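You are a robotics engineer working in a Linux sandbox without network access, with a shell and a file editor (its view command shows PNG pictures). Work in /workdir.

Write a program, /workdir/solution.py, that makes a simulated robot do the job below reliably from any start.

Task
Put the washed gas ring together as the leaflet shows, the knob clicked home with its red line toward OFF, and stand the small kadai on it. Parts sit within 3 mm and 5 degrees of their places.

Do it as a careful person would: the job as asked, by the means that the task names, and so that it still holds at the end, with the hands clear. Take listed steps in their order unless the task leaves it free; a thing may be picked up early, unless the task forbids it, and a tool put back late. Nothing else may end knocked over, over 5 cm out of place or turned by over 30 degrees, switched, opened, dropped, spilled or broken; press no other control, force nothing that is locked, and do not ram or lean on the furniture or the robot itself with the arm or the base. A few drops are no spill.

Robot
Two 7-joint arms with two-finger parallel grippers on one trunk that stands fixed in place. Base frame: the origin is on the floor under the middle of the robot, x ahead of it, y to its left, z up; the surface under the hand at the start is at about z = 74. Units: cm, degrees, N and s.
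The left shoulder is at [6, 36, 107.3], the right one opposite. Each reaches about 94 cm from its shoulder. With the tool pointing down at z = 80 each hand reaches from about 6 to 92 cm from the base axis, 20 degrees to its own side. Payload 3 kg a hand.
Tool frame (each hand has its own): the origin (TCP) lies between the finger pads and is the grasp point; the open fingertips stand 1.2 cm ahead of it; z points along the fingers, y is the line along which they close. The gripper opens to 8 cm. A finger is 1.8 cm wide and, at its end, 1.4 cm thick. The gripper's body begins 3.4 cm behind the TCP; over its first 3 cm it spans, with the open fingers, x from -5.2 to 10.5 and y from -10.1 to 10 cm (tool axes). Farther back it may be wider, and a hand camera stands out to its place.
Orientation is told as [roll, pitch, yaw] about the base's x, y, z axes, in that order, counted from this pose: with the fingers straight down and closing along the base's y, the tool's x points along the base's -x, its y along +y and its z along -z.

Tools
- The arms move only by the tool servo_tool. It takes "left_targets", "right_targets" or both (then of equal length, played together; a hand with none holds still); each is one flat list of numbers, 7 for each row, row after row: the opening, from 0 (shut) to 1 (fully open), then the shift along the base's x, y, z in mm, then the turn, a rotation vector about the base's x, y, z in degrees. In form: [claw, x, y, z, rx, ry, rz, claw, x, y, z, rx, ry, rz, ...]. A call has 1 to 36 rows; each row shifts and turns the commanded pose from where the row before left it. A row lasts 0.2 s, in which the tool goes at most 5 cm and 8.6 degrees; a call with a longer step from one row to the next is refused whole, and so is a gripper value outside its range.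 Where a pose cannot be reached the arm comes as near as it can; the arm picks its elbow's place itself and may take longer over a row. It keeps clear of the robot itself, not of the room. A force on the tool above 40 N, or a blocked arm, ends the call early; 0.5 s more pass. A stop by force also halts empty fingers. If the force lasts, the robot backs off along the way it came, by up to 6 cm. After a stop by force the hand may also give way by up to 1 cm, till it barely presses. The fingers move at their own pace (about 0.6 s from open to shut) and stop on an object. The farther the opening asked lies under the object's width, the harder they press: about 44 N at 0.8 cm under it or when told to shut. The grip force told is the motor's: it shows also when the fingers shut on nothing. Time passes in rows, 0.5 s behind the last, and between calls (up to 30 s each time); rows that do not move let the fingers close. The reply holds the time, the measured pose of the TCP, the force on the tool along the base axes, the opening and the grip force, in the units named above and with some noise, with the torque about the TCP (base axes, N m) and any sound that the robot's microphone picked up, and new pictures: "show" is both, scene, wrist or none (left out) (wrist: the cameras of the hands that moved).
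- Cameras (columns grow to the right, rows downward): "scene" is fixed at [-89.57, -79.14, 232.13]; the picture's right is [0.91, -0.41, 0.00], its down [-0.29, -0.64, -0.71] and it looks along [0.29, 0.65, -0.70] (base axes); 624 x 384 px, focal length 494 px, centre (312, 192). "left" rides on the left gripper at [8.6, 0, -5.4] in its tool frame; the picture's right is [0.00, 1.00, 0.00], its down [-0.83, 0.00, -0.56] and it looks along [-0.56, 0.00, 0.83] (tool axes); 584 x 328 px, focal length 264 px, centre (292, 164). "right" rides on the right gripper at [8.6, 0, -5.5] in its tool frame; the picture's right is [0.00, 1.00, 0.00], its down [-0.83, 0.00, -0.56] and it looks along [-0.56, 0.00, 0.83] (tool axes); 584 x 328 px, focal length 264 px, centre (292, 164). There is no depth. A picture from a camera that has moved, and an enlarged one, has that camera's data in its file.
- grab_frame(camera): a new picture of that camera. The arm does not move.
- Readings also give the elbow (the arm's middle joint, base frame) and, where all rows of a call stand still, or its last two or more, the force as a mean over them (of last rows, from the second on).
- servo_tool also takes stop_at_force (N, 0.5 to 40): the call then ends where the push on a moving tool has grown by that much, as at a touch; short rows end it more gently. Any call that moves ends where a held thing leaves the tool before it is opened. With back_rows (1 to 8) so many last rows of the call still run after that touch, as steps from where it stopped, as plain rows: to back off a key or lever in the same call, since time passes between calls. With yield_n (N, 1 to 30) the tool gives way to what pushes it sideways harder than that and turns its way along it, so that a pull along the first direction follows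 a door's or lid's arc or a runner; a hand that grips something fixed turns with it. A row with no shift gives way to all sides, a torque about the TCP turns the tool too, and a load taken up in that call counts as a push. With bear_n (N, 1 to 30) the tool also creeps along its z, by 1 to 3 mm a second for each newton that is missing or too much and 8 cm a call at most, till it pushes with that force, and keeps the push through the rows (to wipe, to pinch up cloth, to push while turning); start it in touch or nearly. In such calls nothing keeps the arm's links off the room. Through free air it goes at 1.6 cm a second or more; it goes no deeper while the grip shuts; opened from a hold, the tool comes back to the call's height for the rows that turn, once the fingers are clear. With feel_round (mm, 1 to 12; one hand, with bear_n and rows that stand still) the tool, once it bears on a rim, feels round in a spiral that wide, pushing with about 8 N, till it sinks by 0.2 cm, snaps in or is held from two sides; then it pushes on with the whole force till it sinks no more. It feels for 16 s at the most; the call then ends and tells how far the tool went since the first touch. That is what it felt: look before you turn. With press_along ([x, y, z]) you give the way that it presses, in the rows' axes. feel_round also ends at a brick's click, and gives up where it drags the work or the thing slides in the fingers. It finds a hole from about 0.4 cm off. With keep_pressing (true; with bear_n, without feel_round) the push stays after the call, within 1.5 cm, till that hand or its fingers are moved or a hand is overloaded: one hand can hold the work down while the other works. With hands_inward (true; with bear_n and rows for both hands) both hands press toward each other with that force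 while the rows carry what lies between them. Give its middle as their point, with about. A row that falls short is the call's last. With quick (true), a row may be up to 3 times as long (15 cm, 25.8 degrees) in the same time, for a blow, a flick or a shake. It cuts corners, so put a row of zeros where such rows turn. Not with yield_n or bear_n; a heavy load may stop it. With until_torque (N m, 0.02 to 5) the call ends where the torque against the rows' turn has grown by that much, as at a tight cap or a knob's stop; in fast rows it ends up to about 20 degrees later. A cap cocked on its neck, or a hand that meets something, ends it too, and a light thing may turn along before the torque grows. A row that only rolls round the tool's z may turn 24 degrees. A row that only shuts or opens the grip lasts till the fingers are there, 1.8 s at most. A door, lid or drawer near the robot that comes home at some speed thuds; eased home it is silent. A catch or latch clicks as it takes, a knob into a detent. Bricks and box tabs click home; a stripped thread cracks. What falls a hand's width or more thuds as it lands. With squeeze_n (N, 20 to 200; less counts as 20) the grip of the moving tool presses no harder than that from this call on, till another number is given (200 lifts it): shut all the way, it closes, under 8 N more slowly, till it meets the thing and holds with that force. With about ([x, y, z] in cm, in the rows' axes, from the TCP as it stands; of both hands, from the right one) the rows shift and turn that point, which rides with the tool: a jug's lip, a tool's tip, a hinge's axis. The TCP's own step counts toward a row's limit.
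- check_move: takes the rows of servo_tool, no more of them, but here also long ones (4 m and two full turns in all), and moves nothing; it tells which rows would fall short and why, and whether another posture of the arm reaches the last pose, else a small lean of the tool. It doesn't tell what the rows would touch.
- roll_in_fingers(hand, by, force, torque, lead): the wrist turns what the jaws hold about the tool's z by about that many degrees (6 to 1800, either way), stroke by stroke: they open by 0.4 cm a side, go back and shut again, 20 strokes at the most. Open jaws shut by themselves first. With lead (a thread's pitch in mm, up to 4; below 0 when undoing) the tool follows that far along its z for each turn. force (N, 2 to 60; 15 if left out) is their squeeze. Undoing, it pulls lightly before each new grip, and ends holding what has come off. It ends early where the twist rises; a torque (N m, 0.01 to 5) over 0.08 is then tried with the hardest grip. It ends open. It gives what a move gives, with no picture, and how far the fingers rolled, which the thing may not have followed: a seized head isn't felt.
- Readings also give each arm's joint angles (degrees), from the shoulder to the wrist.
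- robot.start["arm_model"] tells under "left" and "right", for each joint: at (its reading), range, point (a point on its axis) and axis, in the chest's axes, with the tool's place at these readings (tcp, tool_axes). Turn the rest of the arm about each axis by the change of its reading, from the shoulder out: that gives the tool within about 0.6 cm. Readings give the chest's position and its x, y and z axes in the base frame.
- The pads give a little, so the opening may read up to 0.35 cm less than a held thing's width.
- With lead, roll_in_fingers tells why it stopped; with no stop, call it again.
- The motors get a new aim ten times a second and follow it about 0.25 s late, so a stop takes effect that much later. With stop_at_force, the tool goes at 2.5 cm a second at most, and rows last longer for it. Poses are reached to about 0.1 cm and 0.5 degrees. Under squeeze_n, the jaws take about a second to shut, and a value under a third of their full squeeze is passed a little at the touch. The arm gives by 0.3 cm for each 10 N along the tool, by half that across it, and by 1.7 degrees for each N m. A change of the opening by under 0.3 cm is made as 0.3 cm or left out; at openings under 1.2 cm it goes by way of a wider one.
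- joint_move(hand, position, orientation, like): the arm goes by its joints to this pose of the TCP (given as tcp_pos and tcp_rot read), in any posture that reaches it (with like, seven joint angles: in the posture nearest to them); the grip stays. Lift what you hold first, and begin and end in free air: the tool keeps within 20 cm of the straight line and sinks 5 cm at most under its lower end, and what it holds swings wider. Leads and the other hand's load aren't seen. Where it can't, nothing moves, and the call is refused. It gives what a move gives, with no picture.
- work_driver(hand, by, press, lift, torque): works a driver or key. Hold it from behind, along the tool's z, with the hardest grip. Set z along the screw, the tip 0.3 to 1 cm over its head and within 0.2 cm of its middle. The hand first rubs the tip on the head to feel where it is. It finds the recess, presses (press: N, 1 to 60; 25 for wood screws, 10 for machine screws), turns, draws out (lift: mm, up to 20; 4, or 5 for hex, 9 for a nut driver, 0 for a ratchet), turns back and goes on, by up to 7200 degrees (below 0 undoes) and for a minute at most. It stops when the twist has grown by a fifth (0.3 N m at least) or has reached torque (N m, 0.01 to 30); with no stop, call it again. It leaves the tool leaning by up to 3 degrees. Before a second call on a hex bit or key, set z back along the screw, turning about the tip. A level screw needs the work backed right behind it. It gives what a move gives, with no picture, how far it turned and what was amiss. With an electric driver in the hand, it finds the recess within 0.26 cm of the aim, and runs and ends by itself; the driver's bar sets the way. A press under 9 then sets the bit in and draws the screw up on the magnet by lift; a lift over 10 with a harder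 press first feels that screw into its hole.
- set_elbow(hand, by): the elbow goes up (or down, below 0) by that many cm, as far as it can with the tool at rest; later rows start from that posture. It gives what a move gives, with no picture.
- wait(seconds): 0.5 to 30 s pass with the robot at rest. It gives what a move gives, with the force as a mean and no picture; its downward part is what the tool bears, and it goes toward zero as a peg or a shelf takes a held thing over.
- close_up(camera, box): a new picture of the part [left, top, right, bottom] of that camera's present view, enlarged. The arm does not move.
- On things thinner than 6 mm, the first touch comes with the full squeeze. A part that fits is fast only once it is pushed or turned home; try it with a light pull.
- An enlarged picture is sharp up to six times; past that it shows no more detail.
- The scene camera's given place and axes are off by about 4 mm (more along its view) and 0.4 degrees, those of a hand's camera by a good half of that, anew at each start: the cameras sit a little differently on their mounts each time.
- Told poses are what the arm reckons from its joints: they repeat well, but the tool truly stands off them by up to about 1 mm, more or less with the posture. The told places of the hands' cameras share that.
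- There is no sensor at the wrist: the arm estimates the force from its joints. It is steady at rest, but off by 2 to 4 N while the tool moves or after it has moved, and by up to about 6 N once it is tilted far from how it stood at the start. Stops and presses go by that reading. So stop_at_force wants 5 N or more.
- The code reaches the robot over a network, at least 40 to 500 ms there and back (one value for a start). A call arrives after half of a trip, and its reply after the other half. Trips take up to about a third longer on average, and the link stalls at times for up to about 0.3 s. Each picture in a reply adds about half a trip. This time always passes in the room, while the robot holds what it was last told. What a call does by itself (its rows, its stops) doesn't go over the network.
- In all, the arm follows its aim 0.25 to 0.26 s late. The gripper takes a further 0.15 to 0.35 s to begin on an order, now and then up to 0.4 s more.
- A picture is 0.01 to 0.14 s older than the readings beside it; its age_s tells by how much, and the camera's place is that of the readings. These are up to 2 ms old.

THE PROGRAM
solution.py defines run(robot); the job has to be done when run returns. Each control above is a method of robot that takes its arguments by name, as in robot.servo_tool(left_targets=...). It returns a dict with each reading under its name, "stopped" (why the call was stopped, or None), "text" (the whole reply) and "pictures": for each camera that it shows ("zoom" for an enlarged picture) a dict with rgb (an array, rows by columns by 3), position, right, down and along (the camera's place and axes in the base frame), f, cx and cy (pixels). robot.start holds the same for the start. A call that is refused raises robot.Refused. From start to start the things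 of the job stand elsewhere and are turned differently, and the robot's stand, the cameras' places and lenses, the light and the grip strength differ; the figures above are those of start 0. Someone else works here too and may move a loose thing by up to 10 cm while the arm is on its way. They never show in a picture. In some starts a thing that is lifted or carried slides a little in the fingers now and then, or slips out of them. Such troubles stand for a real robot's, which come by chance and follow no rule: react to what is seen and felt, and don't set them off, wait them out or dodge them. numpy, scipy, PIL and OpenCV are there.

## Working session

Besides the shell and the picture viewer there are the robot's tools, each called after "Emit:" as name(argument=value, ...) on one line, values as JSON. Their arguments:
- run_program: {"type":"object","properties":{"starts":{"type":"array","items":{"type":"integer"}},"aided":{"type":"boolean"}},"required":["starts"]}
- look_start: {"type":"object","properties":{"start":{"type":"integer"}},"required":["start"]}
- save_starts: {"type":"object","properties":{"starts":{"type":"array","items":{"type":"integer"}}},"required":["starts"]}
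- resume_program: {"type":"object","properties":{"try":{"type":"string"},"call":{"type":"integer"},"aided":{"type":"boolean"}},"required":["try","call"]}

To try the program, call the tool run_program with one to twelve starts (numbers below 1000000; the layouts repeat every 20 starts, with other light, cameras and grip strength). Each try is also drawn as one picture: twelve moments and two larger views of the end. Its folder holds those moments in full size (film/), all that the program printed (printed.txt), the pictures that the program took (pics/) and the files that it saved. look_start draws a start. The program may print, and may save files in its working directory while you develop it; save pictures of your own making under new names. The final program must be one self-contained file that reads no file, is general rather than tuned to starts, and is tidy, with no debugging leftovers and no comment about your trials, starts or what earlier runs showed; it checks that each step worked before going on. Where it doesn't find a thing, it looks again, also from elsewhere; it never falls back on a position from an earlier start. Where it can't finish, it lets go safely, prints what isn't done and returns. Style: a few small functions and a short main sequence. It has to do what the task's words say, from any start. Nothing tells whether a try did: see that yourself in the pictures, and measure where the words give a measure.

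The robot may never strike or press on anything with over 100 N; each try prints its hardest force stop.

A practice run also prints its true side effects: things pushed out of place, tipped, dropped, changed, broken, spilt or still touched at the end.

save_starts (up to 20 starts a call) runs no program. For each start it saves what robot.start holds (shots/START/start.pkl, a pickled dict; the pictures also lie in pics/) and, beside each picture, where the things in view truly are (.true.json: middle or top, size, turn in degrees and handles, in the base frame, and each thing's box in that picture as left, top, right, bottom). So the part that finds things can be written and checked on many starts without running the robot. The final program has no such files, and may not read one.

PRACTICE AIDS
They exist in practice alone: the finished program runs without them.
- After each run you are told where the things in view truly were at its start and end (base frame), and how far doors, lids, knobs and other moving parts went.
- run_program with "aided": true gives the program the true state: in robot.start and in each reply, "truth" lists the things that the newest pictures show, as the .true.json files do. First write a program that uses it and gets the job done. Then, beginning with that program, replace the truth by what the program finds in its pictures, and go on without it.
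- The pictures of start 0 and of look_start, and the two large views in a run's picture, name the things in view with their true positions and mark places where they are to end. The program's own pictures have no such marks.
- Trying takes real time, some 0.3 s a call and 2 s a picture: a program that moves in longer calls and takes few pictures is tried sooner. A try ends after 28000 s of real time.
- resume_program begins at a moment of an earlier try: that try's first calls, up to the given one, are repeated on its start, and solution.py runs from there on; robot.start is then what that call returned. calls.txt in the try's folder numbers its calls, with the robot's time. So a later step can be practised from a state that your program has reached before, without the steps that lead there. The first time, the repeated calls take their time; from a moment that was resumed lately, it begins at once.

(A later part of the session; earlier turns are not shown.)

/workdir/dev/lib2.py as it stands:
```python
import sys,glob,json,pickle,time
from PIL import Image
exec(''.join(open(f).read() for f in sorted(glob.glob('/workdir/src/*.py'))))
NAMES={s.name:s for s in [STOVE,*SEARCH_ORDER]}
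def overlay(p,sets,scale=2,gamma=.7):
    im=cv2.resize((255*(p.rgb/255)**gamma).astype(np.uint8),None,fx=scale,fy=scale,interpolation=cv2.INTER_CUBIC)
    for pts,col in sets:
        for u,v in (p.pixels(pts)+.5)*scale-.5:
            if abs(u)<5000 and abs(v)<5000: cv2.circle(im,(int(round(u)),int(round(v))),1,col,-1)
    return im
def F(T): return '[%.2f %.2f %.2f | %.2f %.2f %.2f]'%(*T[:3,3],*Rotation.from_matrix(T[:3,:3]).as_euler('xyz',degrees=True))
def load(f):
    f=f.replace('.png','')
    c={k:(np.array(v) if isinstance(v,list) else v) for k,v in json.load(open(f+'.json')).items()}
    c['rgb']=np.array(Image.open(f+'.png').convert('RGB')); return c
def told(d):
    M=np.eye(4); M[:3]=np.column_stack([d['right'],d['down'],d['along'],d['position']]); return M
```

```bash
cd /workdir; cat src/d_hands.py src/e_table.py
```

```text
# ---------------------------------------------------------------- the hands
# A hand's frame has its origin at the TCP, z toward the wrist and the camera on the side of -x.

CAMERA_MOUNT = pose(-8.55, 0, 5.44, pitch=-34.2) @ pose(roll=180, yaw=90)
FINGER_EDGES = np.vstack([line(ends[:3], ends[3:], 14) for ends in [
    (-0.857, 1.405, -1.037, -0.85, 1.424, 0.333), (-0.833, 0.944, -0.995, -0.84, 0.943, 0.322),
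    (-0.862, 0.8, 0.477, 0.648, 0.798, 0.483), (0.814, 0.654, 0.493, 0.783, -0.064, 0.488),
    (0.896, 0.004, 0.51, 0.913, 0.001, -0.263), (-0.747, 0.827, -1.158, -0.719, 0.016, -1.161),
    (-0.85, 1.541, 0.446, -0.94, 2.107, 1.425), (0.941, 0.808, 0.481, 0.981, 1.054, 0.908)]])
BODY = [block(-2.2, 2.2, -10.3, 10.3, 3.4, 11), block(-11.2, -2, -1.9, 1.9, 4.9, 10), block(2, 5.4, -1.9, 1.9, 4.6, 9)]
SHOULDER, ARM_REACH, STIFFNESS = (6, 36, 107.3), 70, 33


def fingers(width):
    return [block(-1, 1, side * (width / 2 + inner), side * (width / 2 + outer), bottom, top) for side in (-1, 1)
            for inner, outer, bottom, top in ((0, 1.5, -1.2, 0.5), (0.7, 2.7, 0.5, 3.5))]


class Setback(Exception):
    """Something did not go as meant; the step may be tried again."""


class Hand:
    def __init__(self, robot, name):
        self.robot, self.name = robot, name
        self.side = 1 if name == "left" else -1
        self.shoulder = np.multiply(SHOULDER, (1, self.side, 1))
        self.read(robot.start)
        self.opening, self.mount = 8, CAMERA_MOUNT
        self.way_back = None        # while it holds a part: its pose for putting that down
        self.calibrate(robot.start["pictures"][name])

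    def read(self, reply):
        self.pose = pose(*reply[self.name + "_tcp_pos"], *reply[self.name + "_tcp_rot"])
        self.force = np.array(reply[self.name + "_force"])
        self.width = reply[self.name + "_grip_width"]
        return reply

    def calibrate(self, data):
        """Finds where the camera truly sits from how it sees the fingers."""
        edges = FINGER_EDGES + [0, self.width / 2, 0]
        edges = np.vstack([edges, edges * [1, -1, 1]])
        picture, shifts = Picture(data, self.mount), grid(span(0.8, 0.05), span(0.8, 0.05), span(1, 0.1))
        places = shifted(pose(), shifts @ self.mount[:3, :3].T)
        guess = places[picture.agreement(edges, places).argmax()]
        self.mount = inv(fit([(picture, edges)], guess, (0.3, 0.3, 0.3, 0.05, 0.05, 0.5), self.mount)) @ self.mount

    def bearing(self, place):
        """The yaw at which the wrist is in the middle of its range there."""
        return bearing_of(place[:2, 3] - self.shoulder[:2]) - 45 * self.side

    def twist(self, place):
        return wrap(yaw_of(place) - self.bearing(place))

    def stretch(self, place):
        """The distance from the shoulder to the wrist."""
        x, y, z = apply(place, (0, 0, 20.7)) - self.shoulder
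        return np.hypot(np.hypot(x, y) - 8.8, z)

    def figures(self, place):
        roll, pitch, _ = Rotation.from_matrix(place[:3, :3]).as_euler("xyz", degrees=True)
        return np.r_[place[:3, 3], roll, pitch, self.bearing(place) + self.twist(place)]

    def rows(self, start, end, shares):
        """Rows through these shares of the way, turning as the wrist's range allows."""
        start, end = self.figures(start), self.figures(end)
        way = [pose(*(start + share * (end - start))) for share in shares]
        return [[self.opening / 8, *10 * (b[:3, 3] - a[:3, 3]),
                 *Rotation.from_matrix(b[:3, :3] @ a[:3, :3].T).as_rotvec(degrees=True)] for a, b in zip(way, way[1:])]

    def targets(self, rows):
        return {self.name + "_targets": np.ravel(rows).tolist()}

    def can_reach(self, places):
        rows = [row for a, b in zip([self.pose, *places], places) for row in self.rows(a, b, np.linspace(0, 1, 4))]
        return "every row is in reach" in self.robot.check_move(**self.targets(rows))["text"]

    def play(self, rows, **options):
        for first in range(0, len(rows), 36):
            reply = self.read(self.robot.servo_tool(**self.targets(rows[first:first + 36]), **options))
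            if self.way_back is not None and (self.width < 0.15 or "left the tool" in (reply["stopped"] or "")):
                self.way_back = None
                raise Setback("the part has slipped out of the fingers")
            if reply["stopped"]:
                break
        return reply

    def move(self, target, pace=3.0):
        """Goes smoothly through free air, at about pace cm a row."""
        change = self.figures(target) - self.figures(self.pose)
        time = np.linspace(0, 1, 3 + int(max(norm(change[:3]) / pace, abs(change[3:]).sum() / 5.4)))
        reply = self.play(self.rows(self.pose, target, [*(time * time * (3 - 2 * time)), 1]))
        if reply["stopped"] or distance(self.pose, target) > 1.5:
            raise Setback(f"the {self.name} hand did not arrive: {reply['stopped'] or 'out of reach'}")

    def travel(self, target, height):
        """Goes up to the height, over to the target and down to it; a short way it goes straight."""
        change = self.figures(target) - self.figures(self.pose)
        if norm(change[:2]) > 2 or abs(change[3:]).sum() > 15:
            if self.pose[2, 3] < height - 1:
                self.move(raised(self.pose, height - self.pose[2, 3]))
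            if target[2, 3] < height - 1:
                self.move(raised(target, height - target[2, 3]))
        self.move(target)

    def feel(self, target, pace, short=0.0):
        """Goes slowly, stopping at a touch; says whether it got to within short of the target."""
        for _ in range(3):
            count = 2 + int(distance(self.pose, target) / pace)
            stopped = self.play(self.rows(self.pose, target, np.linspace(0, 1, count)), stop_at_force=7)["stopped"]
            if not stopped or distance(self.pose, target) < short:
                break
        return distance(self.pose, target) < short

    def open_to(self, opening):
        self.opening = min(opening, 8)
        self.play([[self.opening / 8, 0, 0, 0, 0, 0, 0]] * 2)

    def let_go(self, opening, back):
        """Opens the fingers and draws them back along their length."""
        self.way_back = None
        self.open_to(opening)
        self.move(self.pose @ pose(z=3), pace=0.7)
        self.move(self.pose @ pose(z=back - 3))

    def look(self):
        data = self.robot.grab_frame(camera=self.name)["pictures"][self.name]
        return Picture(data, self.pose @ self.mount, [(fingers(self.width), self.pose)])

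    def close_up(self, picture, points):
        """An enlarged picture of where these points show."""
        pixels, size = picture.pixels(points), np.array(picture.rgb.shape[1::-1])
        middle = (pixels.min(0) + pixels.max(0)) / 2
        half = size / 2 * np.clip(((np.ptp(pixels, axis=0) + 30) / size).max(), 0.3, 1)
        middle = np.clip(middle, half, size - half)
        box = np.r_[middle - half, middle + half].round().astype(int).tolist()
        return Picture(self.robot.close_up(camera=self.name, box=box)["pictures"]["zoom"], picture.camera, picture.fingers)

    def park(self):
        """Goes up and aside; by the joints if the wrist has wound itself up."""
        place = pose(34, 56 * self.side, 110)
        try:
            if distance(self.pose, place) > 3:
                self.travel(place, 103)
        except Setback:
            posture = self.robot.start[self.name + "_joint angles"]
            self.read(self.robot.joint_move(hand=self.name, position=place[:3, 3].tolist(), orientation=[0, 0, 0], like=posture))


def other_than(hand, hands):
    return hands[hands[0] is hand]


# ---------------------------------------------------------------- what is where

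STILL_THERE, SEEN, CERTAIN = 0.27, 0.35, 0.48      # scores that a sighting needs
VIEWPOINTS = [{"left": (53, 42), "right": (53, -14)}, {"left": (68, 30), "right": (66, -8)},
              {"left": (40, 20), "right": (42, -34)}, {"left": (58, 60), "right": (64, -34)}]
SEARCH_ORDER = [POT_REST, DRIP_TRAY, KADAI, FLAME_RING, KNOB, BASE, TOP]
LEVEL = (0.5, 0.5, 0.01, 0.02, 0.02, 0.5)
SHIFTED = (0.5, 0.5, 0.01, 0.02, 0.02, 0.02)
FREE = (0.3, 0.3, 0.3, 1, 1, 2)
HELD = (0.2, 0.04, 0.2, 0.3, 1, 0.3)
TUMBLED = (0.3, 0.3, 0.3, 3, 3, 2)
SPREAD = {LEVEL: (0.6, 0.6, 0, 0, 0, 0.3), FREE: (0.8, 0.8, 0.3, 3, 3, 4), HELD: (0.7, 0.1, 0.8, 0.6, 10, 0.5),
          TUMBLED: (0.3, 0.3, 0.3, 10, 10, 4)}


class Table:
    """The places of the stove and the loose parts, as last seen."""

    def __init__(self):
        self.stove, self.places, self.trays = copy(STOVE), {}, []
        self.first_pictures = []
        self.vacated = []       # free, flat places from which parts were taken
        self.bumps = []         # points at which the fingers met something

    def seat(self, step, like):
        """The pose of the part on its seat, turned as nearly like this place as the leaflet allows."""
        seat = self.places[self.stove] @ step.seat
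        turn = yaw_of(like) - yaw_of(seat)
        return upright(seat @ pose(yaw=turn - wrap(turn, step.part.period) if step.part.period else turn))

    def mark_fitted(self, step):
        self.bumps = []
        self.stove.attach(step.part, inv(self.places[self.stove]) @ self.seat(step, self.places.pop(step.part)))

    def others(self, shape):
        """The bodies of all but the shape."""
        return [body for other, place in self.places.items() if other is not shape for body in other.bodies_at(place)]

    def obstacles(self, shape):
        """Points on the edges of all but the shape."""
        things = [apply(place, other.points) for other, place in self.places.items() if other is not shape]
        rims = [apply(place, rectangle(x - inset, y - inset, TRAY_RIM)[:, 0])
                for place, x, y in self.trays for inset in (0, 0.6)]
        return np.vstack(things + rims + self.bumps)

    def top(self, but=None):
        """The height of the highest thing."""
        return self.obstacles(but)[:, 2].max()

    def level(self, points):
        """The height of what a thing would stand on at these points."""
        level = np.full(len(points), TABLE_Z)
        for place, x, y in self.trays:
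            level[(abs(apply(inv(place), points)[:, :2]) < (x, y)).all(1)] = TABLE_Z + TRAY_FLOOR
        if self.stove in self.places:
            level[side_gap(np.array(CASE), apply(inv(self.places[self.stove]), points)) < 0] = PLATE_Z
        return level

    def standing_places(self, picture, shape, middle, reach):
        """Places in view, round the middle, where the shape could stand on the table, the stove or its seat."""
        steps = span(reach, min(1.6 * picture.pixel_size(pose(*middle, TABLE_Z)), 0.3))
        points = grid(steps, steps) + (*middle, 0)
        points[:, 2] = PLATE_Z if shape is self.stove else self.level(points)
        for seat in [self.seat(step, pose()) for step in STEPS if step.part is shape and self.stove in self.places]:
            points[norm(points[:, :2] - seat[:2, 3], axis=1) < 0.7 * shape.radius, 2] = seat[2, 3]
        leaflet = max((place[0, 3] + max(x, y) + 2 for place, x, y in self.trays), default=np.inf)
        return shifted(pose(), points[picture.shows(points) & (points[:, 0] < leaflet)])

    def taken(self, shape, place):
        """Whether the middle of another thing is there."""
        middles = [apply(where, (*BURNER, 0) if other is self.stove else (0, 0, 0))
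                   for other, where in self.places.items() if other is not shape]
        return any(norm(middle[:2] - place[:2, 3]) < 3 for middle in middles)

    def search(self, picture, shape, middle, reach):
        """The best sighting of the shape standing within reach of the middle."""
        places = self.standing_places(picture, shape, middle, reach)
        guesses = likely_places(picture, shape, shape.circles, places) if len(places) else []
        return best_of(measure([picture], shape, best_turn(picture, shape, guess), self.others(shape), LEVEL, least=0.45)
                       for _, guess in guesses if not self.taken(shape, guess))

    def note(self, pictures, shapes):
        """Notes the places of those shapes that the pictures show standing."""
        for shape in shapes:
            score, place = best_of(self.search(picture, shape, picture.eye[:2], 50) for picture in pictures)
            if score > SEEN:
                self.places[shape] = place

    def survey(self, hands):
        """Looks for the trays, the stove and the parts from above, from further places as long as one is missing."""
        shapes = [self.stove, *SEARCH_ORDER]
        for pictures in overviews(hands):
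            self.first_pictures += pictures
            if len(self.trays) < 2:
                self.trays = find_trays(self.first_pictures)
            self.note(pictures, [shape for shape in shapes if shape not in self.places])
            if len(self.places) == len(shapes):
                break

    def sharpen(self, hand, picture, shape, guess, slack, pivot=None):
        """Measures the shape once more, in an enlarged picture."""
        enlarged = [hand.close_up(picture, apply(guess, edges[:, 0]))
                    for _, edges in views_of([picture], shape, guess, self.others(shape))]
        views = views_of(enlarged, shape, guess, self.others(shape))
        place = fit(views, guess, slack, pivot)
        self.places[shape] = fit(views, upright(place), LEVEL) if slack is FREE and tilt_of(place) < 2.5 else place
        return self.places[shape]

    def refine(self, hand, picture, shape, slack=FREE):
        """Measures the shape anew where it was; says whether it is there."""
        before = self.places[shape]
        guesses = [before] if shape is self.stove or not shape.period else [before, best_turn(picture, shape, before)]
        score, place = best_of(measure([picture], shape, guess, self.others(shape), slack, spread)
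                               for guess in guesses for spread in (None, SPREAD[slack]))
        if score > STILL_THERE:
            self.sharpen(hand, picture, shape, place, slack)
        return score > STILL_THERE

    def find_again(self, hand, picture, shape, slack=FREE):
        """Measures the shape anew where it was, or else near there."""
        if not self.refine(hand, picture, shape, slack):
            score, place = self.search(picture, shape, self.places[shape][:2, 3], 12)
            if score < SEEN:
                raise Setback(f"the {shape.name} is not where it was")
            self.sharpen(hand, picture, shape, place, slack)
        return self.places[shape]

    def find_seat(self, hand, picture, step, like):
        """Measures the stove anew; gives the part's pose on its seat."""
        stove = self.find_again(hand, picture, self.stove, LEVEL)
        edges = picture.visible(STOVE.sharp, self.stove, stove, self.others(self.stove))
        if step.press and len(edges) > 10:      # for a close fit only the stove's own edges are true enough
            self.places[self.stove] = fit([(hand.close_up(picture, apply(stove, edges[:, 0])), edges)], stove, SHIFTED)
        return self.seat(step, like)

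    def find_in_hand(self, hand, picture, shape, held):
        """The pose of the part in the hand, which may have slid from where it was held."""
        score, place = best_of(measure([picture], shape, hand.pose @ held, self.others(shape), HELD, spread, hand.pose)
                               for spread in (None, SPREAD[HELD]))
        if score < STILL_THERE:
            raise Setback(f"the {shape.name} is not seen in the hand")
        now = inv(self.sharpen(hand, picture, shape, place, HELD, hand.pose)) @ hand.pose
        if shape is KADAI:      # its handles may be out of view, but the fingers stay on the same spot of its wall
            now = pose(yaw=bearing_of(inv(held)[:2, 3]) - bearing_of(now[:2, 3])) @ now
        return inv(now)


def overviews(hands):
    """Pictures from high above, from one pair of viewpoints after another."""
    for viewpoints in VIEWPOINTS:
        for hand in hands:
            if hand.pose[2, 3] < 102:
                hand.park()
        for hand in hands:
            hand.opening = 8
            hand.travel(pose(*viewpoints[hand.name], 113.5, pitch=25), 110)
        yield [hand.look() for hand in hands]


def find_trays(pictures):
    """The drying trays: the pose of each, half its length and half its width."""
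    xs, ys = np.arange(10, 100, 0.25), np.arange(-70, 95, 0.25)
    points = grid(xs, ys, [TABLE_Z + TRAY_RIM]).reshape(len(ys), len(xs), 3)
    mask = np.max([cv2.remap(tray_colour(picture.rgb), np.float32(picture.pixels(points)), None, cv2.INTER_LINEAR)
                   for picture in pictures], axis=0) > 0.6
    mask = cv2.morphologyEx(np.uint8(mask), cv2.MORPH_OPEN, np.ones((3, 3)))
    boxes = [cv2.minAreaRect(np.float32(points[contour[:, 0, 1], contour[:, 0, 0], :2]))
             for contour in cv2.findContours(mask, cv2.RETR_EXTERNAL, cv2.CHAIN_APPROX_SIMPLE)[0]]
    return [(pose(*middle, TABLE_Z, yaw=angle), size[0] / 2, size[1] / 2) for middle, size, angle in boxes if min(size) > 15]
```

```bash
cd /workdir; cat src/ee_lost.py src/f_job.py; cat dev/build.sh
```

```text
# ---------------------------------------------------------------- finding a part that was lost

def likely_spots(table, pictures, part):
    """The few points at which pictures from above most likely show the part, lying any way."""
    sightings, above = [], (0, 0, 100)
    burner = table.places[table.stove] @ pose(*BURNER)
    for picture, before in zip(pictures, table.first_pictures):
        sightings.append(table.search(picture, part, picture.eye[:2], 50))
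        floor = table.standing_places(picture, part, picture.eye[:2], 50)
        for lie in part.lies(30) if len(floor) else ():
            edges = part.face(lie, above).circles
            edges = edges[~hidden(apply(lie, edges[:, 0]), above, *part.bodies_at(lie)[0], -0.03)]
            places = floor @ raised(lie, -part.lowest(lie))
            for score, place in likely_places(picture, part.underside or part, edges, places, before):
                # parts on edge, and those among the many edges round the burner, are easily seen where there are none
                sightings.append((score * (0.75 + 0.25 * abs(lie[2, 2])) * (1 if distance(place, burner) > 10 else 0.7), place))
    sightings = [(score, place @ pose(z=part.waist)) for score, place in sightings if score > 0.2]
    return [pose(*place[:3, 3]) for _, place in spaced(*zip(*sightings), 4)] if sightings else []


def look_round(hands, table, part, spot):
    """Pictures of the spot from three sides, plain and enlarged; none if no hand gets round it."""
    height = max(table.top() + 4, spot[2, 3] + 2 * part.radius + 4)
    over, back = pose(*spot[:2, 3], height), 0.67 * (height - spot[2, 3]) - 5
    pictures, enlarged = [], []
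    for hand, twists in product(sorted(hands, key=lambda hand: hand.stretch(spot)),
                                ((90, 10, -70), (120, 70, 20), (0, -50, -100))):
        places = [over @ pose(yaw=hand.bearing(over) + twist * hand.side) @ pose(x=-back) for twist in twists]
        other_than(hand, hands).park()
        if hand.can_reach(places):
            for place in places:
                hand.travel(place, height)
                pictures.append(hand.look())
                enlarged.append(hand.close_up(pictures[-1], apply(spot, ring(part.radius + 1, 0)[:, 0])))
            break
    return pictures, enlarged


def sight_lying(pictures, enlarged, table, part, spot):
    """The best sighting of the part near the spot, lying any way."""
    shifts, others, guesses = grid(*[span(1.8, 0.2)] * 3), table.others(part), []
    shifts = shifts[spot[2, 3] + shifts[:, 2] > table.level(spot[:3, 3] + shifts)]
    for lie in part.lies(22.5):
        views = views_of(pictures, part, spot @ lie, others, "circles")
        if views:
            places = shifted(spot @ lie, shifts)
            scores = agreement([(picture, edges[::len(edges) // 20 + 1]) for picture, edges in views], places)
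            guesses.append((scores.max(), places[scores.argmax()]))
    guesses = [best_turn(pictures[1], part, place) for _, place in sorted(guesses, key=itemgetter(0))[-12:]]
    score, place = best_of(measure(pictures, part, guess, others, TUMBLED, SPREAD[TUMBLED], least=0.9) for guess in guesses)
    if score > SEEN and part.underside:
        place = max((fit(views_of(enlarged, part, guess, others), guess, TUMBLED)
                     for guess in (place, place @ pose(z=2 * part.waist, roll=180))),
                    key=lambda place: sum(len(edges) * (picture.agreement(edges, place[None])[0] - 0.2)
                                          for picture, edges in views_of(enlarged, part, place, others)))
    return score, place


def track_down(hands, table, part):
    """Looks from above for the stove and a part that was lost, then closely wherever the part may lie."""
    examined = []
    for pictures in overviews(hands):
        table.note(pictures, [table.stove])
        best = 0, None
        for spot in likely_spots(table, pictures, part) if table.stove in table.places else ():
            if best[0] < CERTAIN and all(distance(spot, other) > 1.2 for other in examined):
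                examined.append(spot)
                best = best_of([best, sight_lying(*look_round(hands, table, part, spot), table, part, spot)])
        if best[0] > SEEN:
            table.places[part] = best[1]
            return


# ---------------------------------------------------------------- choosing a grip

def gaps(place, opening, points):
    """How far the nearer of the points lie from the way of a hand that comes down to this place."""
    points = apply(inv(place), points)
    points = points[(points[:, 2] > -3) & (norm(points[:, :2], axis=1) < 14)]
    return np.min([np.maximum(side_gap(solid, points), solid[6] - points[:, 2])
                   for solid in np.array(BODY + fingers(opening))], axis=0)


def strain(hand, place, opening, obstacles):
    """How awkward it is for the hand to work at this place."""
    tight = 1.2 - gaps(place, opening, obstacles).min(initial=1.2)
    far = max(0, hand.stretch(place) - ARM_REACH + 12)
    twist = hand.twist(place)
    turned = (twist / 110) ** 6 + ((twist - 45 * hand.side) / 150) ** 2 + (tilt_of(place) / 25) ** 2
    return 15 * tight ** 3 + 0.05 * far ** 2 + turned


def ways_to_take(hand, table, step):
    """The easiest grips, each with its effort; where room is short they are shallower or lean aside."""
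    place, obstacles, grips = table.places[step.part], table.obstacles(step.part), []
    obstacles = obstacles[norm(obstacles - place[:3, 3], axis=1) < 16 + step.part.radius]
    floor = grid(span(14, 1), span(14, 1)) + place[:3, 3]
    floor[:, 2] = table.level(floor) - 0.9
    for grip, shallower, lean in product(step.grips, np.linspace(0, step.leeway, 3), span(30, 15)):
        grip = grip @ pose(z=shallower - 1.2, pitch=lean) @ pose(z=1.2)
        pick = place @ grip
        in_the_way = sum((gaps(pick, width, points) < 0).sum() for width, points in (
            (step.opening, obstacles), (step.width, obstacles), (step.opening, floor + (0, 0, 0.8))))
        effort = strain(hand, pick, step.opening, np.vstack([obstacles, floor])) + 40 * shallower + abs(lean) / 3
        effort += 100 * in_the_way ** 0.3 + norm(hand.figures(pick) - hand.figures(hand.pose)) ** 0.5 / 10
        grips.append((effort, grip))
    return sorted(grips, key=itemgetter(0))[:40]


def ways_to_carry(hand, table, step):
    """The easiest ways for this hand to take the part to its seat: effort, hand, grip and seat."""
    place, obstacles = table.places[step.part], table.obstacles(step.part)
    seats = [table.places[table.stove] @ step.seat @ pose(yaw=turn) for turn in range(0, 360, step.part.period or 30)]
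    for effort, grip in ways_to_take(hand, table, step):
        turns = [abs(hand.figures(seat @ grip)[5] - hand.figures(place @ grip)[5]) for seat in seats]
        yield from sorted(((effort + turn / 100 + strain(hand, seat @ grip, step.opening, obstacles), hand, grip, seat)
                           for seat, turn in zip(seats, turns)), key=itemgetter(0))[:2]


def choose_grip(hands, table, step):
    """The hand, its pose on the part, and the part's pose on its seat; the other hand is parked."""
    ways = [way for hand in hands for way in ways_to_carry(hand, table, step)]
    for _, hand, grip, seat in sorted(ways, key=itemgetter(0)):
        other_than(hand, hands).park()
        pick, put = table.places[step.part] @ grip, seat @ grip
        if hand.can_reach([pick @ pose(z=step.hover), pick, raised(pick, 12), put @ pose(*step.peek), put]):
            return hand, grip, seat
    raise Setback(f"no hand reaches both the {step.part.name} and its place")


# ---------------------------------------------------------------- fitting one part

def approach(hands, table, step):
    """Brings a hand over the part, following it if it is moved; gives the hand, its grip and the seat."""
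    for _ in range(6):
        hand, grip, seat = choose_grip(hands, table, step)
        hand.opening, before = step.opening, table.places[step.part]
        hand.travel(before @ grip @ pose(z=step.hover), table.top() + 4)
        change = inv(before) @ table.find_again(hand, hand.look(), step.part)
        if norm(change[:3, 3]) < 0.5 and abs(yaw_of(change)) < 5 and tilt_of(change) < 5:
            return hand, grip, seat
    raise Setback(f"the {step.part.name} is not seen steadily")


def grasp(hand, step, way_back):
    """Shuts the fingers on the part; way_back is the hand's pose for putting it down again."""
    hand.open_to(0)
    if abs(hand.width - step.width) > 0.3:
        raise Setback(f"the fingers did not close on the {step.part.name}")
    hand.way_back = way_back


def reach_in(hand, table, target, pace):
    """Feels its way to the target; a touch short of it is noted as an obstacle."""
    if not hand.feel(target, pace, short=0.4):
        tips = [ring(0.4, -1, 0, side * (hand.opening / 2 + 0.7))[:, 0] for side in (-1, 1)]
        table.bumps.append(apply(hand.pose, np.vstack(tips)))
        raise Setback("something is in the way of the hand")


def pick_up(hand, table, step, grip):
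    """Takes the part; gives its pose in the hand."""
    place = table.places[step.part]
    reach_in(hand, table, place @ grip @ pose(z=3.5), 0.5)
    if not table.refine(hand, hand.look(), step.part) or distance(table.places[step.part], place) > 0.4:
        raise Setback(f"the {step.part.name} has been moved")
    reach_in(hand, table, table.places[step.part] @ grip, 0.25)
    grasp(hand, step, hand.pose)
    if tilt_of(place) < 3 and place[2, 3] < TABLE_Z + 1:
        table.vacated.append(upright(place))
    hand.move(raised(hand.pose, 2), pace=0.5)
    held = table.find_in_hand(hand, hand.look(), step.part, inv(grip))
    hand.move(hand.pose @ pose(z=3))
    return held


def line_up(hand, table, step, seat, held):
    """Brings the part over its seat by sight; gives the hand's pose for seating it, and its pose in the hand."""
    for _ in range(3):
        hanging = hand.pose[2, 3] - step.part.lowest(hand.pose @ held)
        hand.travel(seat @ inv(held) @ pose(*step.peek), table.top(step.part) + 2 + hanging)
        picture = hand.look()
        held = table.find_in_hand(hand, picture, step.part, held)
        seat, expected = table.find_seat(hand, picture, step, seat), seat
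        if distance(seat, expected) < 1:
            break
    hand.move(raised(seat @ inv(held), 3.2))
    held = table.find_in_hand(hand, hand.look(), step.part, held)
    return seat @ inv(held), held


def press_home(hand, limit):
    """Pushes down by little steps till there is a click; says whether there was one."""
    at_rest = hand.force[2]
    for _ in range(20):
        clicked = hand.play([[0, 0, 0, -1.2, 0, 0, 0]]).get("heard")
        if clicked or hand.force[2] - at_rest > limit:
            break
    hand.move(raised(hand.pose, max(0, hand.force[2] - at_rest) / STIFFNESS))
    return bool(clicked)


def set_down(hand, step, target):
    """Lowers the part onto its seat; says whether it went home."""
    if step.press:
        return all(hand.feel(raised(target, z), 0.2, short=0.4) for z in (2, 1, 0.3)) and press_home(hand, step.press)
    return all(hand.feel(raised(target, z), 0.2, short=0.35) for z in (2, 1, -0.05))


def is_seated(hand, table, step):
    place = table.find_again(hand, hand.look(), step.part)
    error = inv(table.seat(step, place)) @ place
    centred = norm(error[:2, 3]) < (0.5 if step.press else 0.22)      # what has clicked sits on its spindle
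    return centred and -0.4 < error[2, 3] < 0.28 and tilt_of(error) < 3.5 and abs(yaw_of(error)) < 4.5


def fit_part(hands, table, step):
    """One try at taking the part to its seat; says whether it sits right."""
    hand, grip, seat = approach(hands, table, step)
    held = pick_up(hand, table, step, grip)
    for _ in range(3):
        target, held = line_up(hand, table, step, seat, held)
        if set_down(hand, step, target):
            break
        hand.move(raised(hand.pose, 3))
    else:
        raise Setback(f"the {step.part.name} does not go onto its seat")
    table.places[step.part] = upright(hand.pose @ held)
    hand.let_go(step.opening, step.hover)
    return is_seated(hand, table, step)


def free_hands(hands, table, step):
    """Puts down what a hand still holds and takes the hands clear."""
    for hand in sorted(hands, key=lambda hand: hand.way_back is not None):
        if hand.way_back is not None:
            hand.travel(raised(hand.way_back, 3), hand.way_back[2, 3] + table.top(step.part) - TABLE_Z + 2)
            hand.feel(hand.way_back, 0.2)
        if hand.pose[2, 3] < 102:
            hand.let_go(max(step.opening, hand.width + 1), 8)
            hand.park()


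# ---------------------------------------------------------------- righting a part that has fallen over

def free_place(hand, table, step, grip):
    """The easiest pose for the hand to stand the part where one stood before."""
    obstacles = table.obstacles(step.part)
    return min((place @ pose(yaw=yaw) @ grip for place in table.vacated for yaw in range(0, 360, 15)),
               key=lambda place: strain(hand, place, step.opening, obstacles))


def hand_over(giver, taker, table, step, held):
    """Passes the part from one hand to the other, face to face, which turns it over."""
    giver.travel(pose(48, 0, 100, roll=-90 * giver.side) @ pose(yaw=45), 100)
    held = table.find_in_hand(giver, giver.look(), step.part, held)
    grip = pose(z=step.grips[0][2, 3])
    target = giver.pose @ held @ grip @ pose(yaw=yaw_of(inv(held)) + 90)
    taker.opening = step.opening
    for back in (14, 3):
        taker.move(target @ pose(z=back))
    if not taker.feel(target, 0.25, short=0.4):
        raise Setback("the hands did not meet")
    grasp(taker, step, free_place(taker, table, step, grip))
    giver.let_go(giver.width + 1.5, 10)
    giver.park()


def set_upright(hands, table, step):
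    """Stands a part that lies upside down or on its edge on its foot."""
    part, place = step.part, table.places[step.part]
    upside_down = tilt_of(place) > 130
    turn = pose(roll=180) @ pose(z=0.95) if upside_down else pose(pitch=75)
    grips = [pose(z=part.waist, yaw=yaw) @ turn for yaw in range(0, 360, 10)]
    taking = Step(part, inv(table.places[table.stove]) @ place, grips, 2 * part.radius - 0.1, 2 * part.radius + 1.4)
    hand, grip, _ = approach(hands, table, taking)
    held = pick_up(hand, table, taking, grip)
    if upside_down:
        giver, hand = hand, other_than(hand, hands)
        hand_over(giver, hand, table, step, held)
    else:
        hand.way_back = free_place(hand, table, taking, pose(z=2, pitch=45))
    table.places[part] = min(table.vacated, key=lambda place: distance(place, hand.way_back))
    free_hands(hands, table, step)


# ---------------------------------------------------------------- the job

def do_step(hands, table, step):
    """Fits one part, looking for it anew after each setback; says whether it sits right."""
    for _ in range(10):
        try:
            if not table.first_pictures:
                table.survey(hands)
            if step.part not in table.places:
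                free_hands(hands, table, step)
                track_down(hands, table, step.part)
            if step.part not in table.places or table.stove not in table.places:
                return False
            if tilt_of(table.places[step.part]) > 50:
                set_upright(hands, table, step)
            if fit_part(hands, table, step):
                table.mark_fitted(step)
                return True
        except (Setback, hands[0].robot.Refused) as setback:
            print(setback)
            table.places.pop(step.part, None)
    return False


def run(robot):
    hands, table, to_do = [Hand(robot, "left"), Hand(robot, "right")], Table(), list(STEPS)
    while to_do and do_step(hands, table, to_do[0]):
        to_do.pop(0)
    try:
        if to_do:
            print("Not done:", ", ".join(step.part.name for step in to_do))
            free_hands(hands, table, to_do[0])
        for hand in hands:
            hand.park()
    except (Setback, robot.Refused) as setback:
        print(setback)
cd /workdir; cat src/*.py > solution.py
if [ "$1" != final ]; then echo "SAVE=${1:-0}" >> solution.py; cat dev/hooks.py >> solution.py; fi
if [ -n "$2" ]; then echo "PSMALL,PLARGE,SEED=$2" >> solution.py; cat dev/inject.py >> solution.py; fi
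python3 -c "
import numpy as np
exec(open('solution.py').read())
print('ok',len(open('solution.py').read().splitlines()))"
```

```bash
cd /workdir; cat dev/hooks.py; cat dev/ed.py; cat dev/acc.py; cat dev/kd.py; cat dev/sum.sh; cat dev/inject.py
```

```text
# ================= dev hooks
import pickle, time as _time, traceback
from PIL import Image
_KEY={'single':STOVE,'drip':DRIP_TRAY,'base':BASE,'flame':FLAME_RING,'burner top':TOP,'pot rest':POT_REST,'ring knob':KNOB,'kadai':KADAI}
_S={'truth':{},'raw':{},'ex':[],'n':0,'t':0,'log':[],'calls':0}
def _truth(r):
    for t in r.get('truth') or []:
        for k,s in _KEY.items():
            if k in t['name']:
                _S['raw'][s.name]=dict(t,when=_S['t']); c=t['centre']; z=t['foot_top_z'][0]; y=t['yaw']+90
                _S['truth'][s.name]=({STOVE:pose(c[0],c[1],80,yaw=y)@pose(-9.8,-4.2),POT_REST:pose(c[0],c[1],z,yaw=y+45),KNOB:pose(c[0],c[1],z,yaw=y+90)}.get(s,pose(c[0],c[1],z,yaw=y)),t['tilt'])
class _Robot:
    def __init__(s,r): s._r=r; s.start=r.start; s.Refused=r.Refused; _truth(r.start)
    def __getattr__(s,n):
        def f(**k):
            r=getattr(s._r,n)(**k); _truth(r); _S['t']=r.get('t',_S['t']); _S['calls']+=1
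            if n=='servo_tool': _S['at']=r[('left' if 'left_targets' in k else 'right')+'_tcp_pos']
            if r.get('stopped') or r.get('heard'): _p('   !',n,(r.get('stopped') or '')[:90],r.get('heard'))
            if n=='check_move' and 'every row' not in r['text']: _p('   check',r['text'][:5],r['text'][r['text'].find('(')-1:][:110])
            return r
        return f
def _p(*a): print('%6.1f #%d'%(_S['t'],_S['calls']),*a)
def _f(T): return '[%.2f %.2f %.2f | %.1f %.1f %.1f]'%(*T[:3,3],*Rotation.from_matrix(T[:3,:3]).as_euler('xyz',degrees=True))
def _err(s,T):
    if s.name not in _S['truth']: return ''
    U,tilt=_S['truth'][s.name]
    return ' err %s yaw %.1f truetilt %s'%((T[:3,3]-U[:3,3]).round(2),wrap(yaw_of(T)-yaw_of(U),s.period) if s.period else 0,tilt)
def _wrap(owner,name,after):
    g=globals(); fn=getattr(owner,name) if owner else g[name]
    def w(*a,**k):
        r=fn(*a,**k); after(r,*a,**k); return r
    setattr(owner,name,w) if owner else g.__setitem__(name,w)
def _draw(p,sets,tag):
    im=(255*(p.rgb/255)**.7).astype(np.uint8)
    for pts,col in sets:
        for u,v in p.pixels(pts):
            if abs(u)<5000 and abs(v)<5000: cv2.circle(im,(int(round(u)),int(round(v))),1,col,-1)
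    _S['n']+=1; Image.fromarray(im).save('o%03d_%s.jpg'%(_S['n'],tag.replace(' ','_')),quality=88); return 'o%03d'%_S['n']
_wrap(None,'best_of',lambda r,x:_S.__setitem__('score',r[0]))
_wrap(None,'measure',lambda r,*a,**k:_S.__setitem__('score',r[0]))
_wrap(Hand,'close_up',lambda r,*a:_S.__setitem__('zoom',r))
def _sharp(r,table,hand,picture,shape,guess,slack,pivot=None):
    z=_S['zoom']; oth=table.others(shape); e=z.visible(shape.face(r,z.eye).sharp,shape,r,oth); oth=oth+z.fingers
    n=_draw(z,[(apply(r,e[:,0]),(255,0,255))],shape.name)
    _p('   see',hand.name[0],n,shape.name,'score %.2f vis %.2f'%(_S['score'],len(e)/len(shape.sharp)),_f(r),_err(shape,r))
_wrap(Table,'sharpen',_sharp)
_wrap(Table,'refine',lambda r,t,h,p,s,*a:r or _p('   NOT FOUND',s.name,'%.2f'%_S['score'],_draw(p,[(apply(t.places[s],s.edges[:,0]),(255,0,255))],'lost '+s.name)))
_wrap(Table,'find_in_hand',lambda r,t,h,p,s,held:(norm(r[:3,3]-held[:3,3])>.12 or norm(r[:3,:3]-held[:3,:3])>.04) and _p('   held',_f(r),'was',_f(held),'w',h.width))
_wrap(Table,'survey',lambda r,t,hands:[_p('survey',s.name,_f(t.places[s])+_err(s,t.places[s]) if s in t.places else 'MISSING '+(_f(_S['truth'][s.name][0])+str(_S['truth'][s.name][1]) if s.name in _S['truth'] else '')) for s in [t.stove,*SEARCH_ORDER]])
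_wrap(Table,'search',lambda r,t,p,s,m,reach:reach<20 and _p('      search',s.name,'%.2f'%r[0],r[1] is not None and _f(r[1])))
_wrap(None,'find_trays',lambda r,v:_p('trays',[(_f(a),round(x*2,1),round(y*2,1)) for a,x,y in r]))
_wrap(None,'choose_grip',lambda r,hands,t,step,*a:_p('grip',step.part.name,r[0].name,_f(t.places[step.part]@r[1]),'seat',_f(r[2]),'lean %.0f z %.2f'%(tilt_of(r[1]),r[1][2,3]),'clear %.1f'%gaps(t.places[step.part]@r[1],step.opening,t.obstacles(step.part)).min(initial=2)))
_wrap(Hand,'feel',lambda r,h,T,*a,**k:(not r or norm(h.pose[:3,3]-T[:3,3])>.15) and _p('   feel off',(h.pose[:3,3]-T[:3,3]).round(2),'F',h.force))
_wrap(Hand,'open_to',lambda r,h,o:o<8 and _p('   open',o,'w',h.width,'F',h.force))
_wrap(None,'is_seated',lambda r,h,t,step:_p('SEATED' if r else 'NOT SEATED',step.part.name,_f(inv(t.seat(step,t.places[step.part]))@t.places[step.part]),_true_err(step)))
def _true_err(step):
    if step.part.name not in _S['truth']: return ''
    E=inv(_S['truth']['stove'][0]@step.seat)@_S['truth'][step.part.name][0]
    return 'TRUE %s yaw %.0f tilt %s'%(E[:3,3].round(2),wrap(yaw_of(E),step.part.period) if step.part.period else 0,_S['truth'][step.part.name][1])
def _pk(p): return dict(rgb=p.rgb.astype(np.uint8),f=p.f,cx=p.centre[0]+.5,cy=p.centre[1]+.5,camera=p.camera,fingers=p.fingers)
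def _raw(s):
    t=_S['raw'].get(s.name); return 'true %s tilt %s age %.0f'%(t['centre'],t['tilt'],_S['t']-t['when']) if t else ''
_wrap(None,'likely_spots',lambda r,t,ps,part:(_p('spots',part.name,[x[:3,3].round(1).tolist() for x in r],_raw(part)),_S.__setitem__('table',t)))
def _ex(r,pictures,enlarged,t,part,spot):
    others=t.others(part)
    n=[_draw(z,[(apply(r[1],e[:,0]),(255,0,255))],'ex '+part.name) for z,e in views_of(enlarged,part,r[1],others)][:1] if r[1] is not None else ''
    _p('EXAMINE',part.name,n,'score %.2f'%r[0],r[1] is not None and (apply(r[1],(0,0,part.waist)).round(1),'tilt %.0f'%tilt_of(r[1])),_raw(part))
    t=_S['table']
    _S['ex'].append(dict(name=part.name,pictures=[_pk(p) for p in pictures],enlarged=[_pk(p) for p in enlarged],spot=spot,others=others,truth=_S['raw'].get(part.name),t=_S['t'],result=r,stove=(t.places[t.stove],t.stove.sharp,t.stove.points),trays=t.trays))
    pickle.dump(_S['ex'],open('ex.pkl','wb'))
_wrap(None,'sight_lying',_ex)
_wrap(None,'hand_over',lambda r,g,t,tb,step,h:_p('HANDED OVER',step.part.name))
_wrap(None,'set_upright',lambda r,hs,t,step:_p('SET UPRIGHT',step.part.name,_raw(step.part)))
def _logged(name):
    fn=getattr(Table,name)
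    def w(t,h,p,s,*a):
        e=dict(kind=name,name=s.name,args=a,places={k.name:v for k,v in t.places.items()},fitted=list(_S.setdefault('fitted',[])),hand=h.pose,side=h.name,picture=_pk(p),t=_S['t'],caller=traceback.extract_stack()[-3].name)
        _S['zoom']=None
        try:
            return fn(t,h,p,s,*a)
        finally:
            if SAVE and s.name in ('stove','pot rest','kadai'):
                _S['log'].append(dict(e,zoom=_S['zoom'] and _pk(_S['zoom']),truth=_S['truth'].get(s.name),result=t.places.get(s)))
    setattr(Table,name,w)
_logged('refine'); _logged('find_in_hand')
_wrap(Table,'mark_fitted',lambda r,t,step:_S.setdefault('fitted',[]).append((step.part.name,t.stove.bodies[-1][1])))
_play=Hand.play
def _pl(h,rows,**k):
    r=_play(h,rows,**k)
    if len(rows)==1 and r.get('heard'): _p('   row',h.pose[:3,3].round(2),h.force,h.width)
    return r
Hand.play=_pl
_sb=Setback.__init__
def _sbi(s,*a): _sb(s,*a); _p('SETBACK',*a,_S.get('at'))
Setback.__init__=_sbi
_run=run
def run(robot):
    t0=_time.process_time()
    try: _run(_Robot(robot))
    except Exception: traceback.print_exc(file=__import__('sys').stdout)
    if SAVE: pickle.dump(_S['log'],open('log.pkl','wb'))
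    _p('END cpu %.0f'%(_time.process_time()-t0)); print((' '*150+'\n')*14)
def sub(f,a,b,n=1):
    s=open(f).read(); assert s.count(a)>=1,(f,a); 
    if n==1: assert s.count(a)==1,(f,a,s.count(a))
    open(f,'w').write(s.replace(a,b))
def between(f,a,b,new):
    s=open(f).read(); i=s.index(a); j=s.index(b,i) if b else len(s); open(f,'w').write(s[:i]+new+s[j:])
A,B,C,D,E,F=['/workdir/src/'+x for x in 'a_geometry.py b_things.py c_vision.py d_hands.py e_table.py f_job.py'.split()]
H='/workdir/dev/hooks.py'
L='/workdir/src/ee_lost.py'
import sys,glob,re,numpy as np,collections
R=collections.defaultdict(list)
for r in sys.argv[1:]:
  for f in sorted(glob.glob(f'/workdir/runs/{r}_*/printed.txt')):
    for l in open(f):
        m=re.search(r'#\d+ SEATED ([a-z ]+) \[.*TRUE \[(.*?)\] yaw (\S+)',l)
        if m:
            e=np.array(m[2].split(),float); R[m[1]].append((np.hypot(*e[:2]),abs(float(m[3])),f.split('/')[-2]))
for n,v in R.items():
    print(n,len(v),'rms %.2f'%np.sqrt(np.mean([x[0]**2 for x in v])),'worst',[(round(float(a),2),c) for a,b,c in sorted(v)[-3:]],'yaw',[(b,c) for a,b,c in sorted(v,key=lambda x:x[1])[-3:] if b>1])
exec(open('/workdir/dev/dd2.py').read())
def P(v): return Picture(v,v['camera'],v['fingers'])
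def logs(pat='026'):
    for d in sorted(glob.glob(f'/workdir/runs/{pat}_*')):
        for i,e in enumerate(pickle.load(open(d+'/log.pkl','rb'))):
            e['id']=d.split('start')[1]+':%d'%i; yield e
def table_for(e):
    t=Table()
    for n,where in e['fitted']: t.stove.attach(NAMES[n],where)
    for n,p in e['places'].items(): t.places[t.stove if n=='stove' else NAMES[n]]=p
    return t
# summary of runs: sum.sh 014 [pattern]
for d in /workdir/runs/$1_*; do echo "== $(basename $d)"; grep -E "${2:-SETBACK|NOT SEATED|NOT FOUND|Traceback|Error|Not done|END|MISSING|limit|thud|SEATED kadai}" $d/printed.txt | cut -c1-${3:-150}; done

# ---- dev: let parts fall during the carry (PLAN: probability per small part / per large part)
_INJ={'rng':None,'arm':None,'done':set()}
_line_up0=line_up
def line_up(hand,table,step,seat,held):
    rng=_INJ['rng']; small=step.part.underside is not None
    if step.part.name not in _INJ['done'] and rng.random()<(PSMALL if small else PLARGE):
        _INJ['done'].add(step.part.name)
        height=table.top(step.part)+2+hand.pose[2,3]-step.part.lowest(hand.pose@held); target=seat@inv(held)@pose(*step.peek)
        hand.move(raised(hand.pose,height-hand.pose[2,3]))
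        if target[2,3]<height: target=raised(target,height-target[2,3])
        change=hand.figures(target)-hand.figures(hand.pose)
        time=np.linspace(0,1,3+int(max(norm(change[:3])/3,abs(change[3:]).sum()/5.4)))
        rows=hand.rows(hand.pose,target,[*(time*time*(3-2*time)),1,1,1]); cut=int(rng.uniform(.12,.6)*len(rows))
        for r in rows[cut:]: r[0]=step.opening/8
        hand.way_back=None; hand.play(rows[:cut+4]); hand.opening=step.opening
        raise Setback('INJECTED DROP '+step.part.name)
    _INJ['done'].add(step.part.name)
    return _line_up0(hand,table,step,seat,held)
_run1=_run
def _run(robot):
    _INJ['rng']=np.random.default_rng(int(robot.start['pictures']['scene']['rgb'].sum())%100000+SEED); _run1(robot)
```

```bash
cd /workdir; cat dev/dec.py; ls runs | tail -30; python3 dev/acc.py 025 026
```

```text
exec(open('/workdir/dev/lib2.py').read())
import re
np.set_printoptions(precision=2,suppress=True,linewidth=200)
Bu=np.array([*BURNER,0]); 
for part in ('pot rest','kadai'):
  rows=[]
  for d in sorted(glob.glob('/workdir/runs/026_*')):
    L=pickle.load(open(d+'/log.pkl','rb'))
    st=[e for e in L if e['name']=='stove']; n={'pot rest':4,'kadai':6}[part]
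    T=st[0]['truth'][0]; tb=apply(T,Bu)
    errs=[apply(e['result'],Bu)-tb for e in st]
    cur=[i for i,e in enumerate(st) if len(e['fitted'])==n][-1]
    early=np.mean([errs[i] for i,e in enumerate(st) if len(e['fitted'])<4],0)
    inh=[e for e in L if e['name']==part and e['kind']=='find_in_hand'][-1]
    fin=[e for e in L if e['name']==part][-1]
    R=pose(yaw=-yaw_of(inh['hand']))[:2,:2]
    ih=inh['result'][:3,3]-inh['truth'][0][:3,3]; final=fin['truth'][0][:3,3]-tb
    rest=final-(errs[cur]-ih); see=fin['result'][:3,3]-fin['truth'][0][:3,3]
    rows.append(np.r_[R@early[:2],R@errs[cur][:2],R@ih[:2],R@rest[:2],R@final[:2],R@see[:2]])
    print(d[-7:],inh['side'][0],st[0]['side'][0],rows[-1].reshape(-1,2).round(2).tolist(),'%.0f'%Rotation.from_matrix(inh['hand'][:3,:3]).as_euler('xyz',degrees=True)[0])
  rows=np.array(rows); print(part,'early, local, inhand, release, final, seen\nmean',rows.mean(0),'\nrms ',np.sqrt((rows**2).mean(0)))
021_start18
021_start19
021_start5
021_start8
022_start21
023_start21
024_start22
024_start24
024_start25
024_start26
025_start23
025_start27
025_start29
025_start30
025_start31
025_start32
025_start33
025_start36
026_start20
026_start23
026_start28
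026_start29
026_start34
026_start35
026_start37
026_start38
026_start39
026_start41
026_start42
026_start44
drip tray 20 rms 0.10 worst [(0.14, '026_start20'), (0.15, '025_start31'), (0.22, '026_start41')] yaw []
burner base 20 rms 0.09 worst [(0.13, '025_start23'), (0.14, '026_start38'), (0.17, '026_start28')] yaw []
flame ring 20 rms 0.11 worst [(0.15, '026_start28'), (0.17, '025_start33'), (0.19, '026_start38')] yaw []
burner top 20 rms 0.13 worst [(0.19, '025_start31'), (0.2, '025_start30'), (0.23, '025_start33')] yaw []
pot rest 20 rms 0.15 worst [(0.21, '025_start32'), (0.24, '025_start31'), (0.31, '026_start38')] yaw []
knob 20 rms 0.09 worst [(0.12, '026_start42'), (0.15, '026_start39'), (0.15, '026_start41')] yaw [(2.0, '026_start39')]
kadai 20 rms 0.18 worst [(0.28, '026_start28'), (0.35, '025_start23'), (0.39, '026_start38')] yaw [(4.0, '025_start29'), (4.0, '026_start28'), (4.0, '026_start41')]
```

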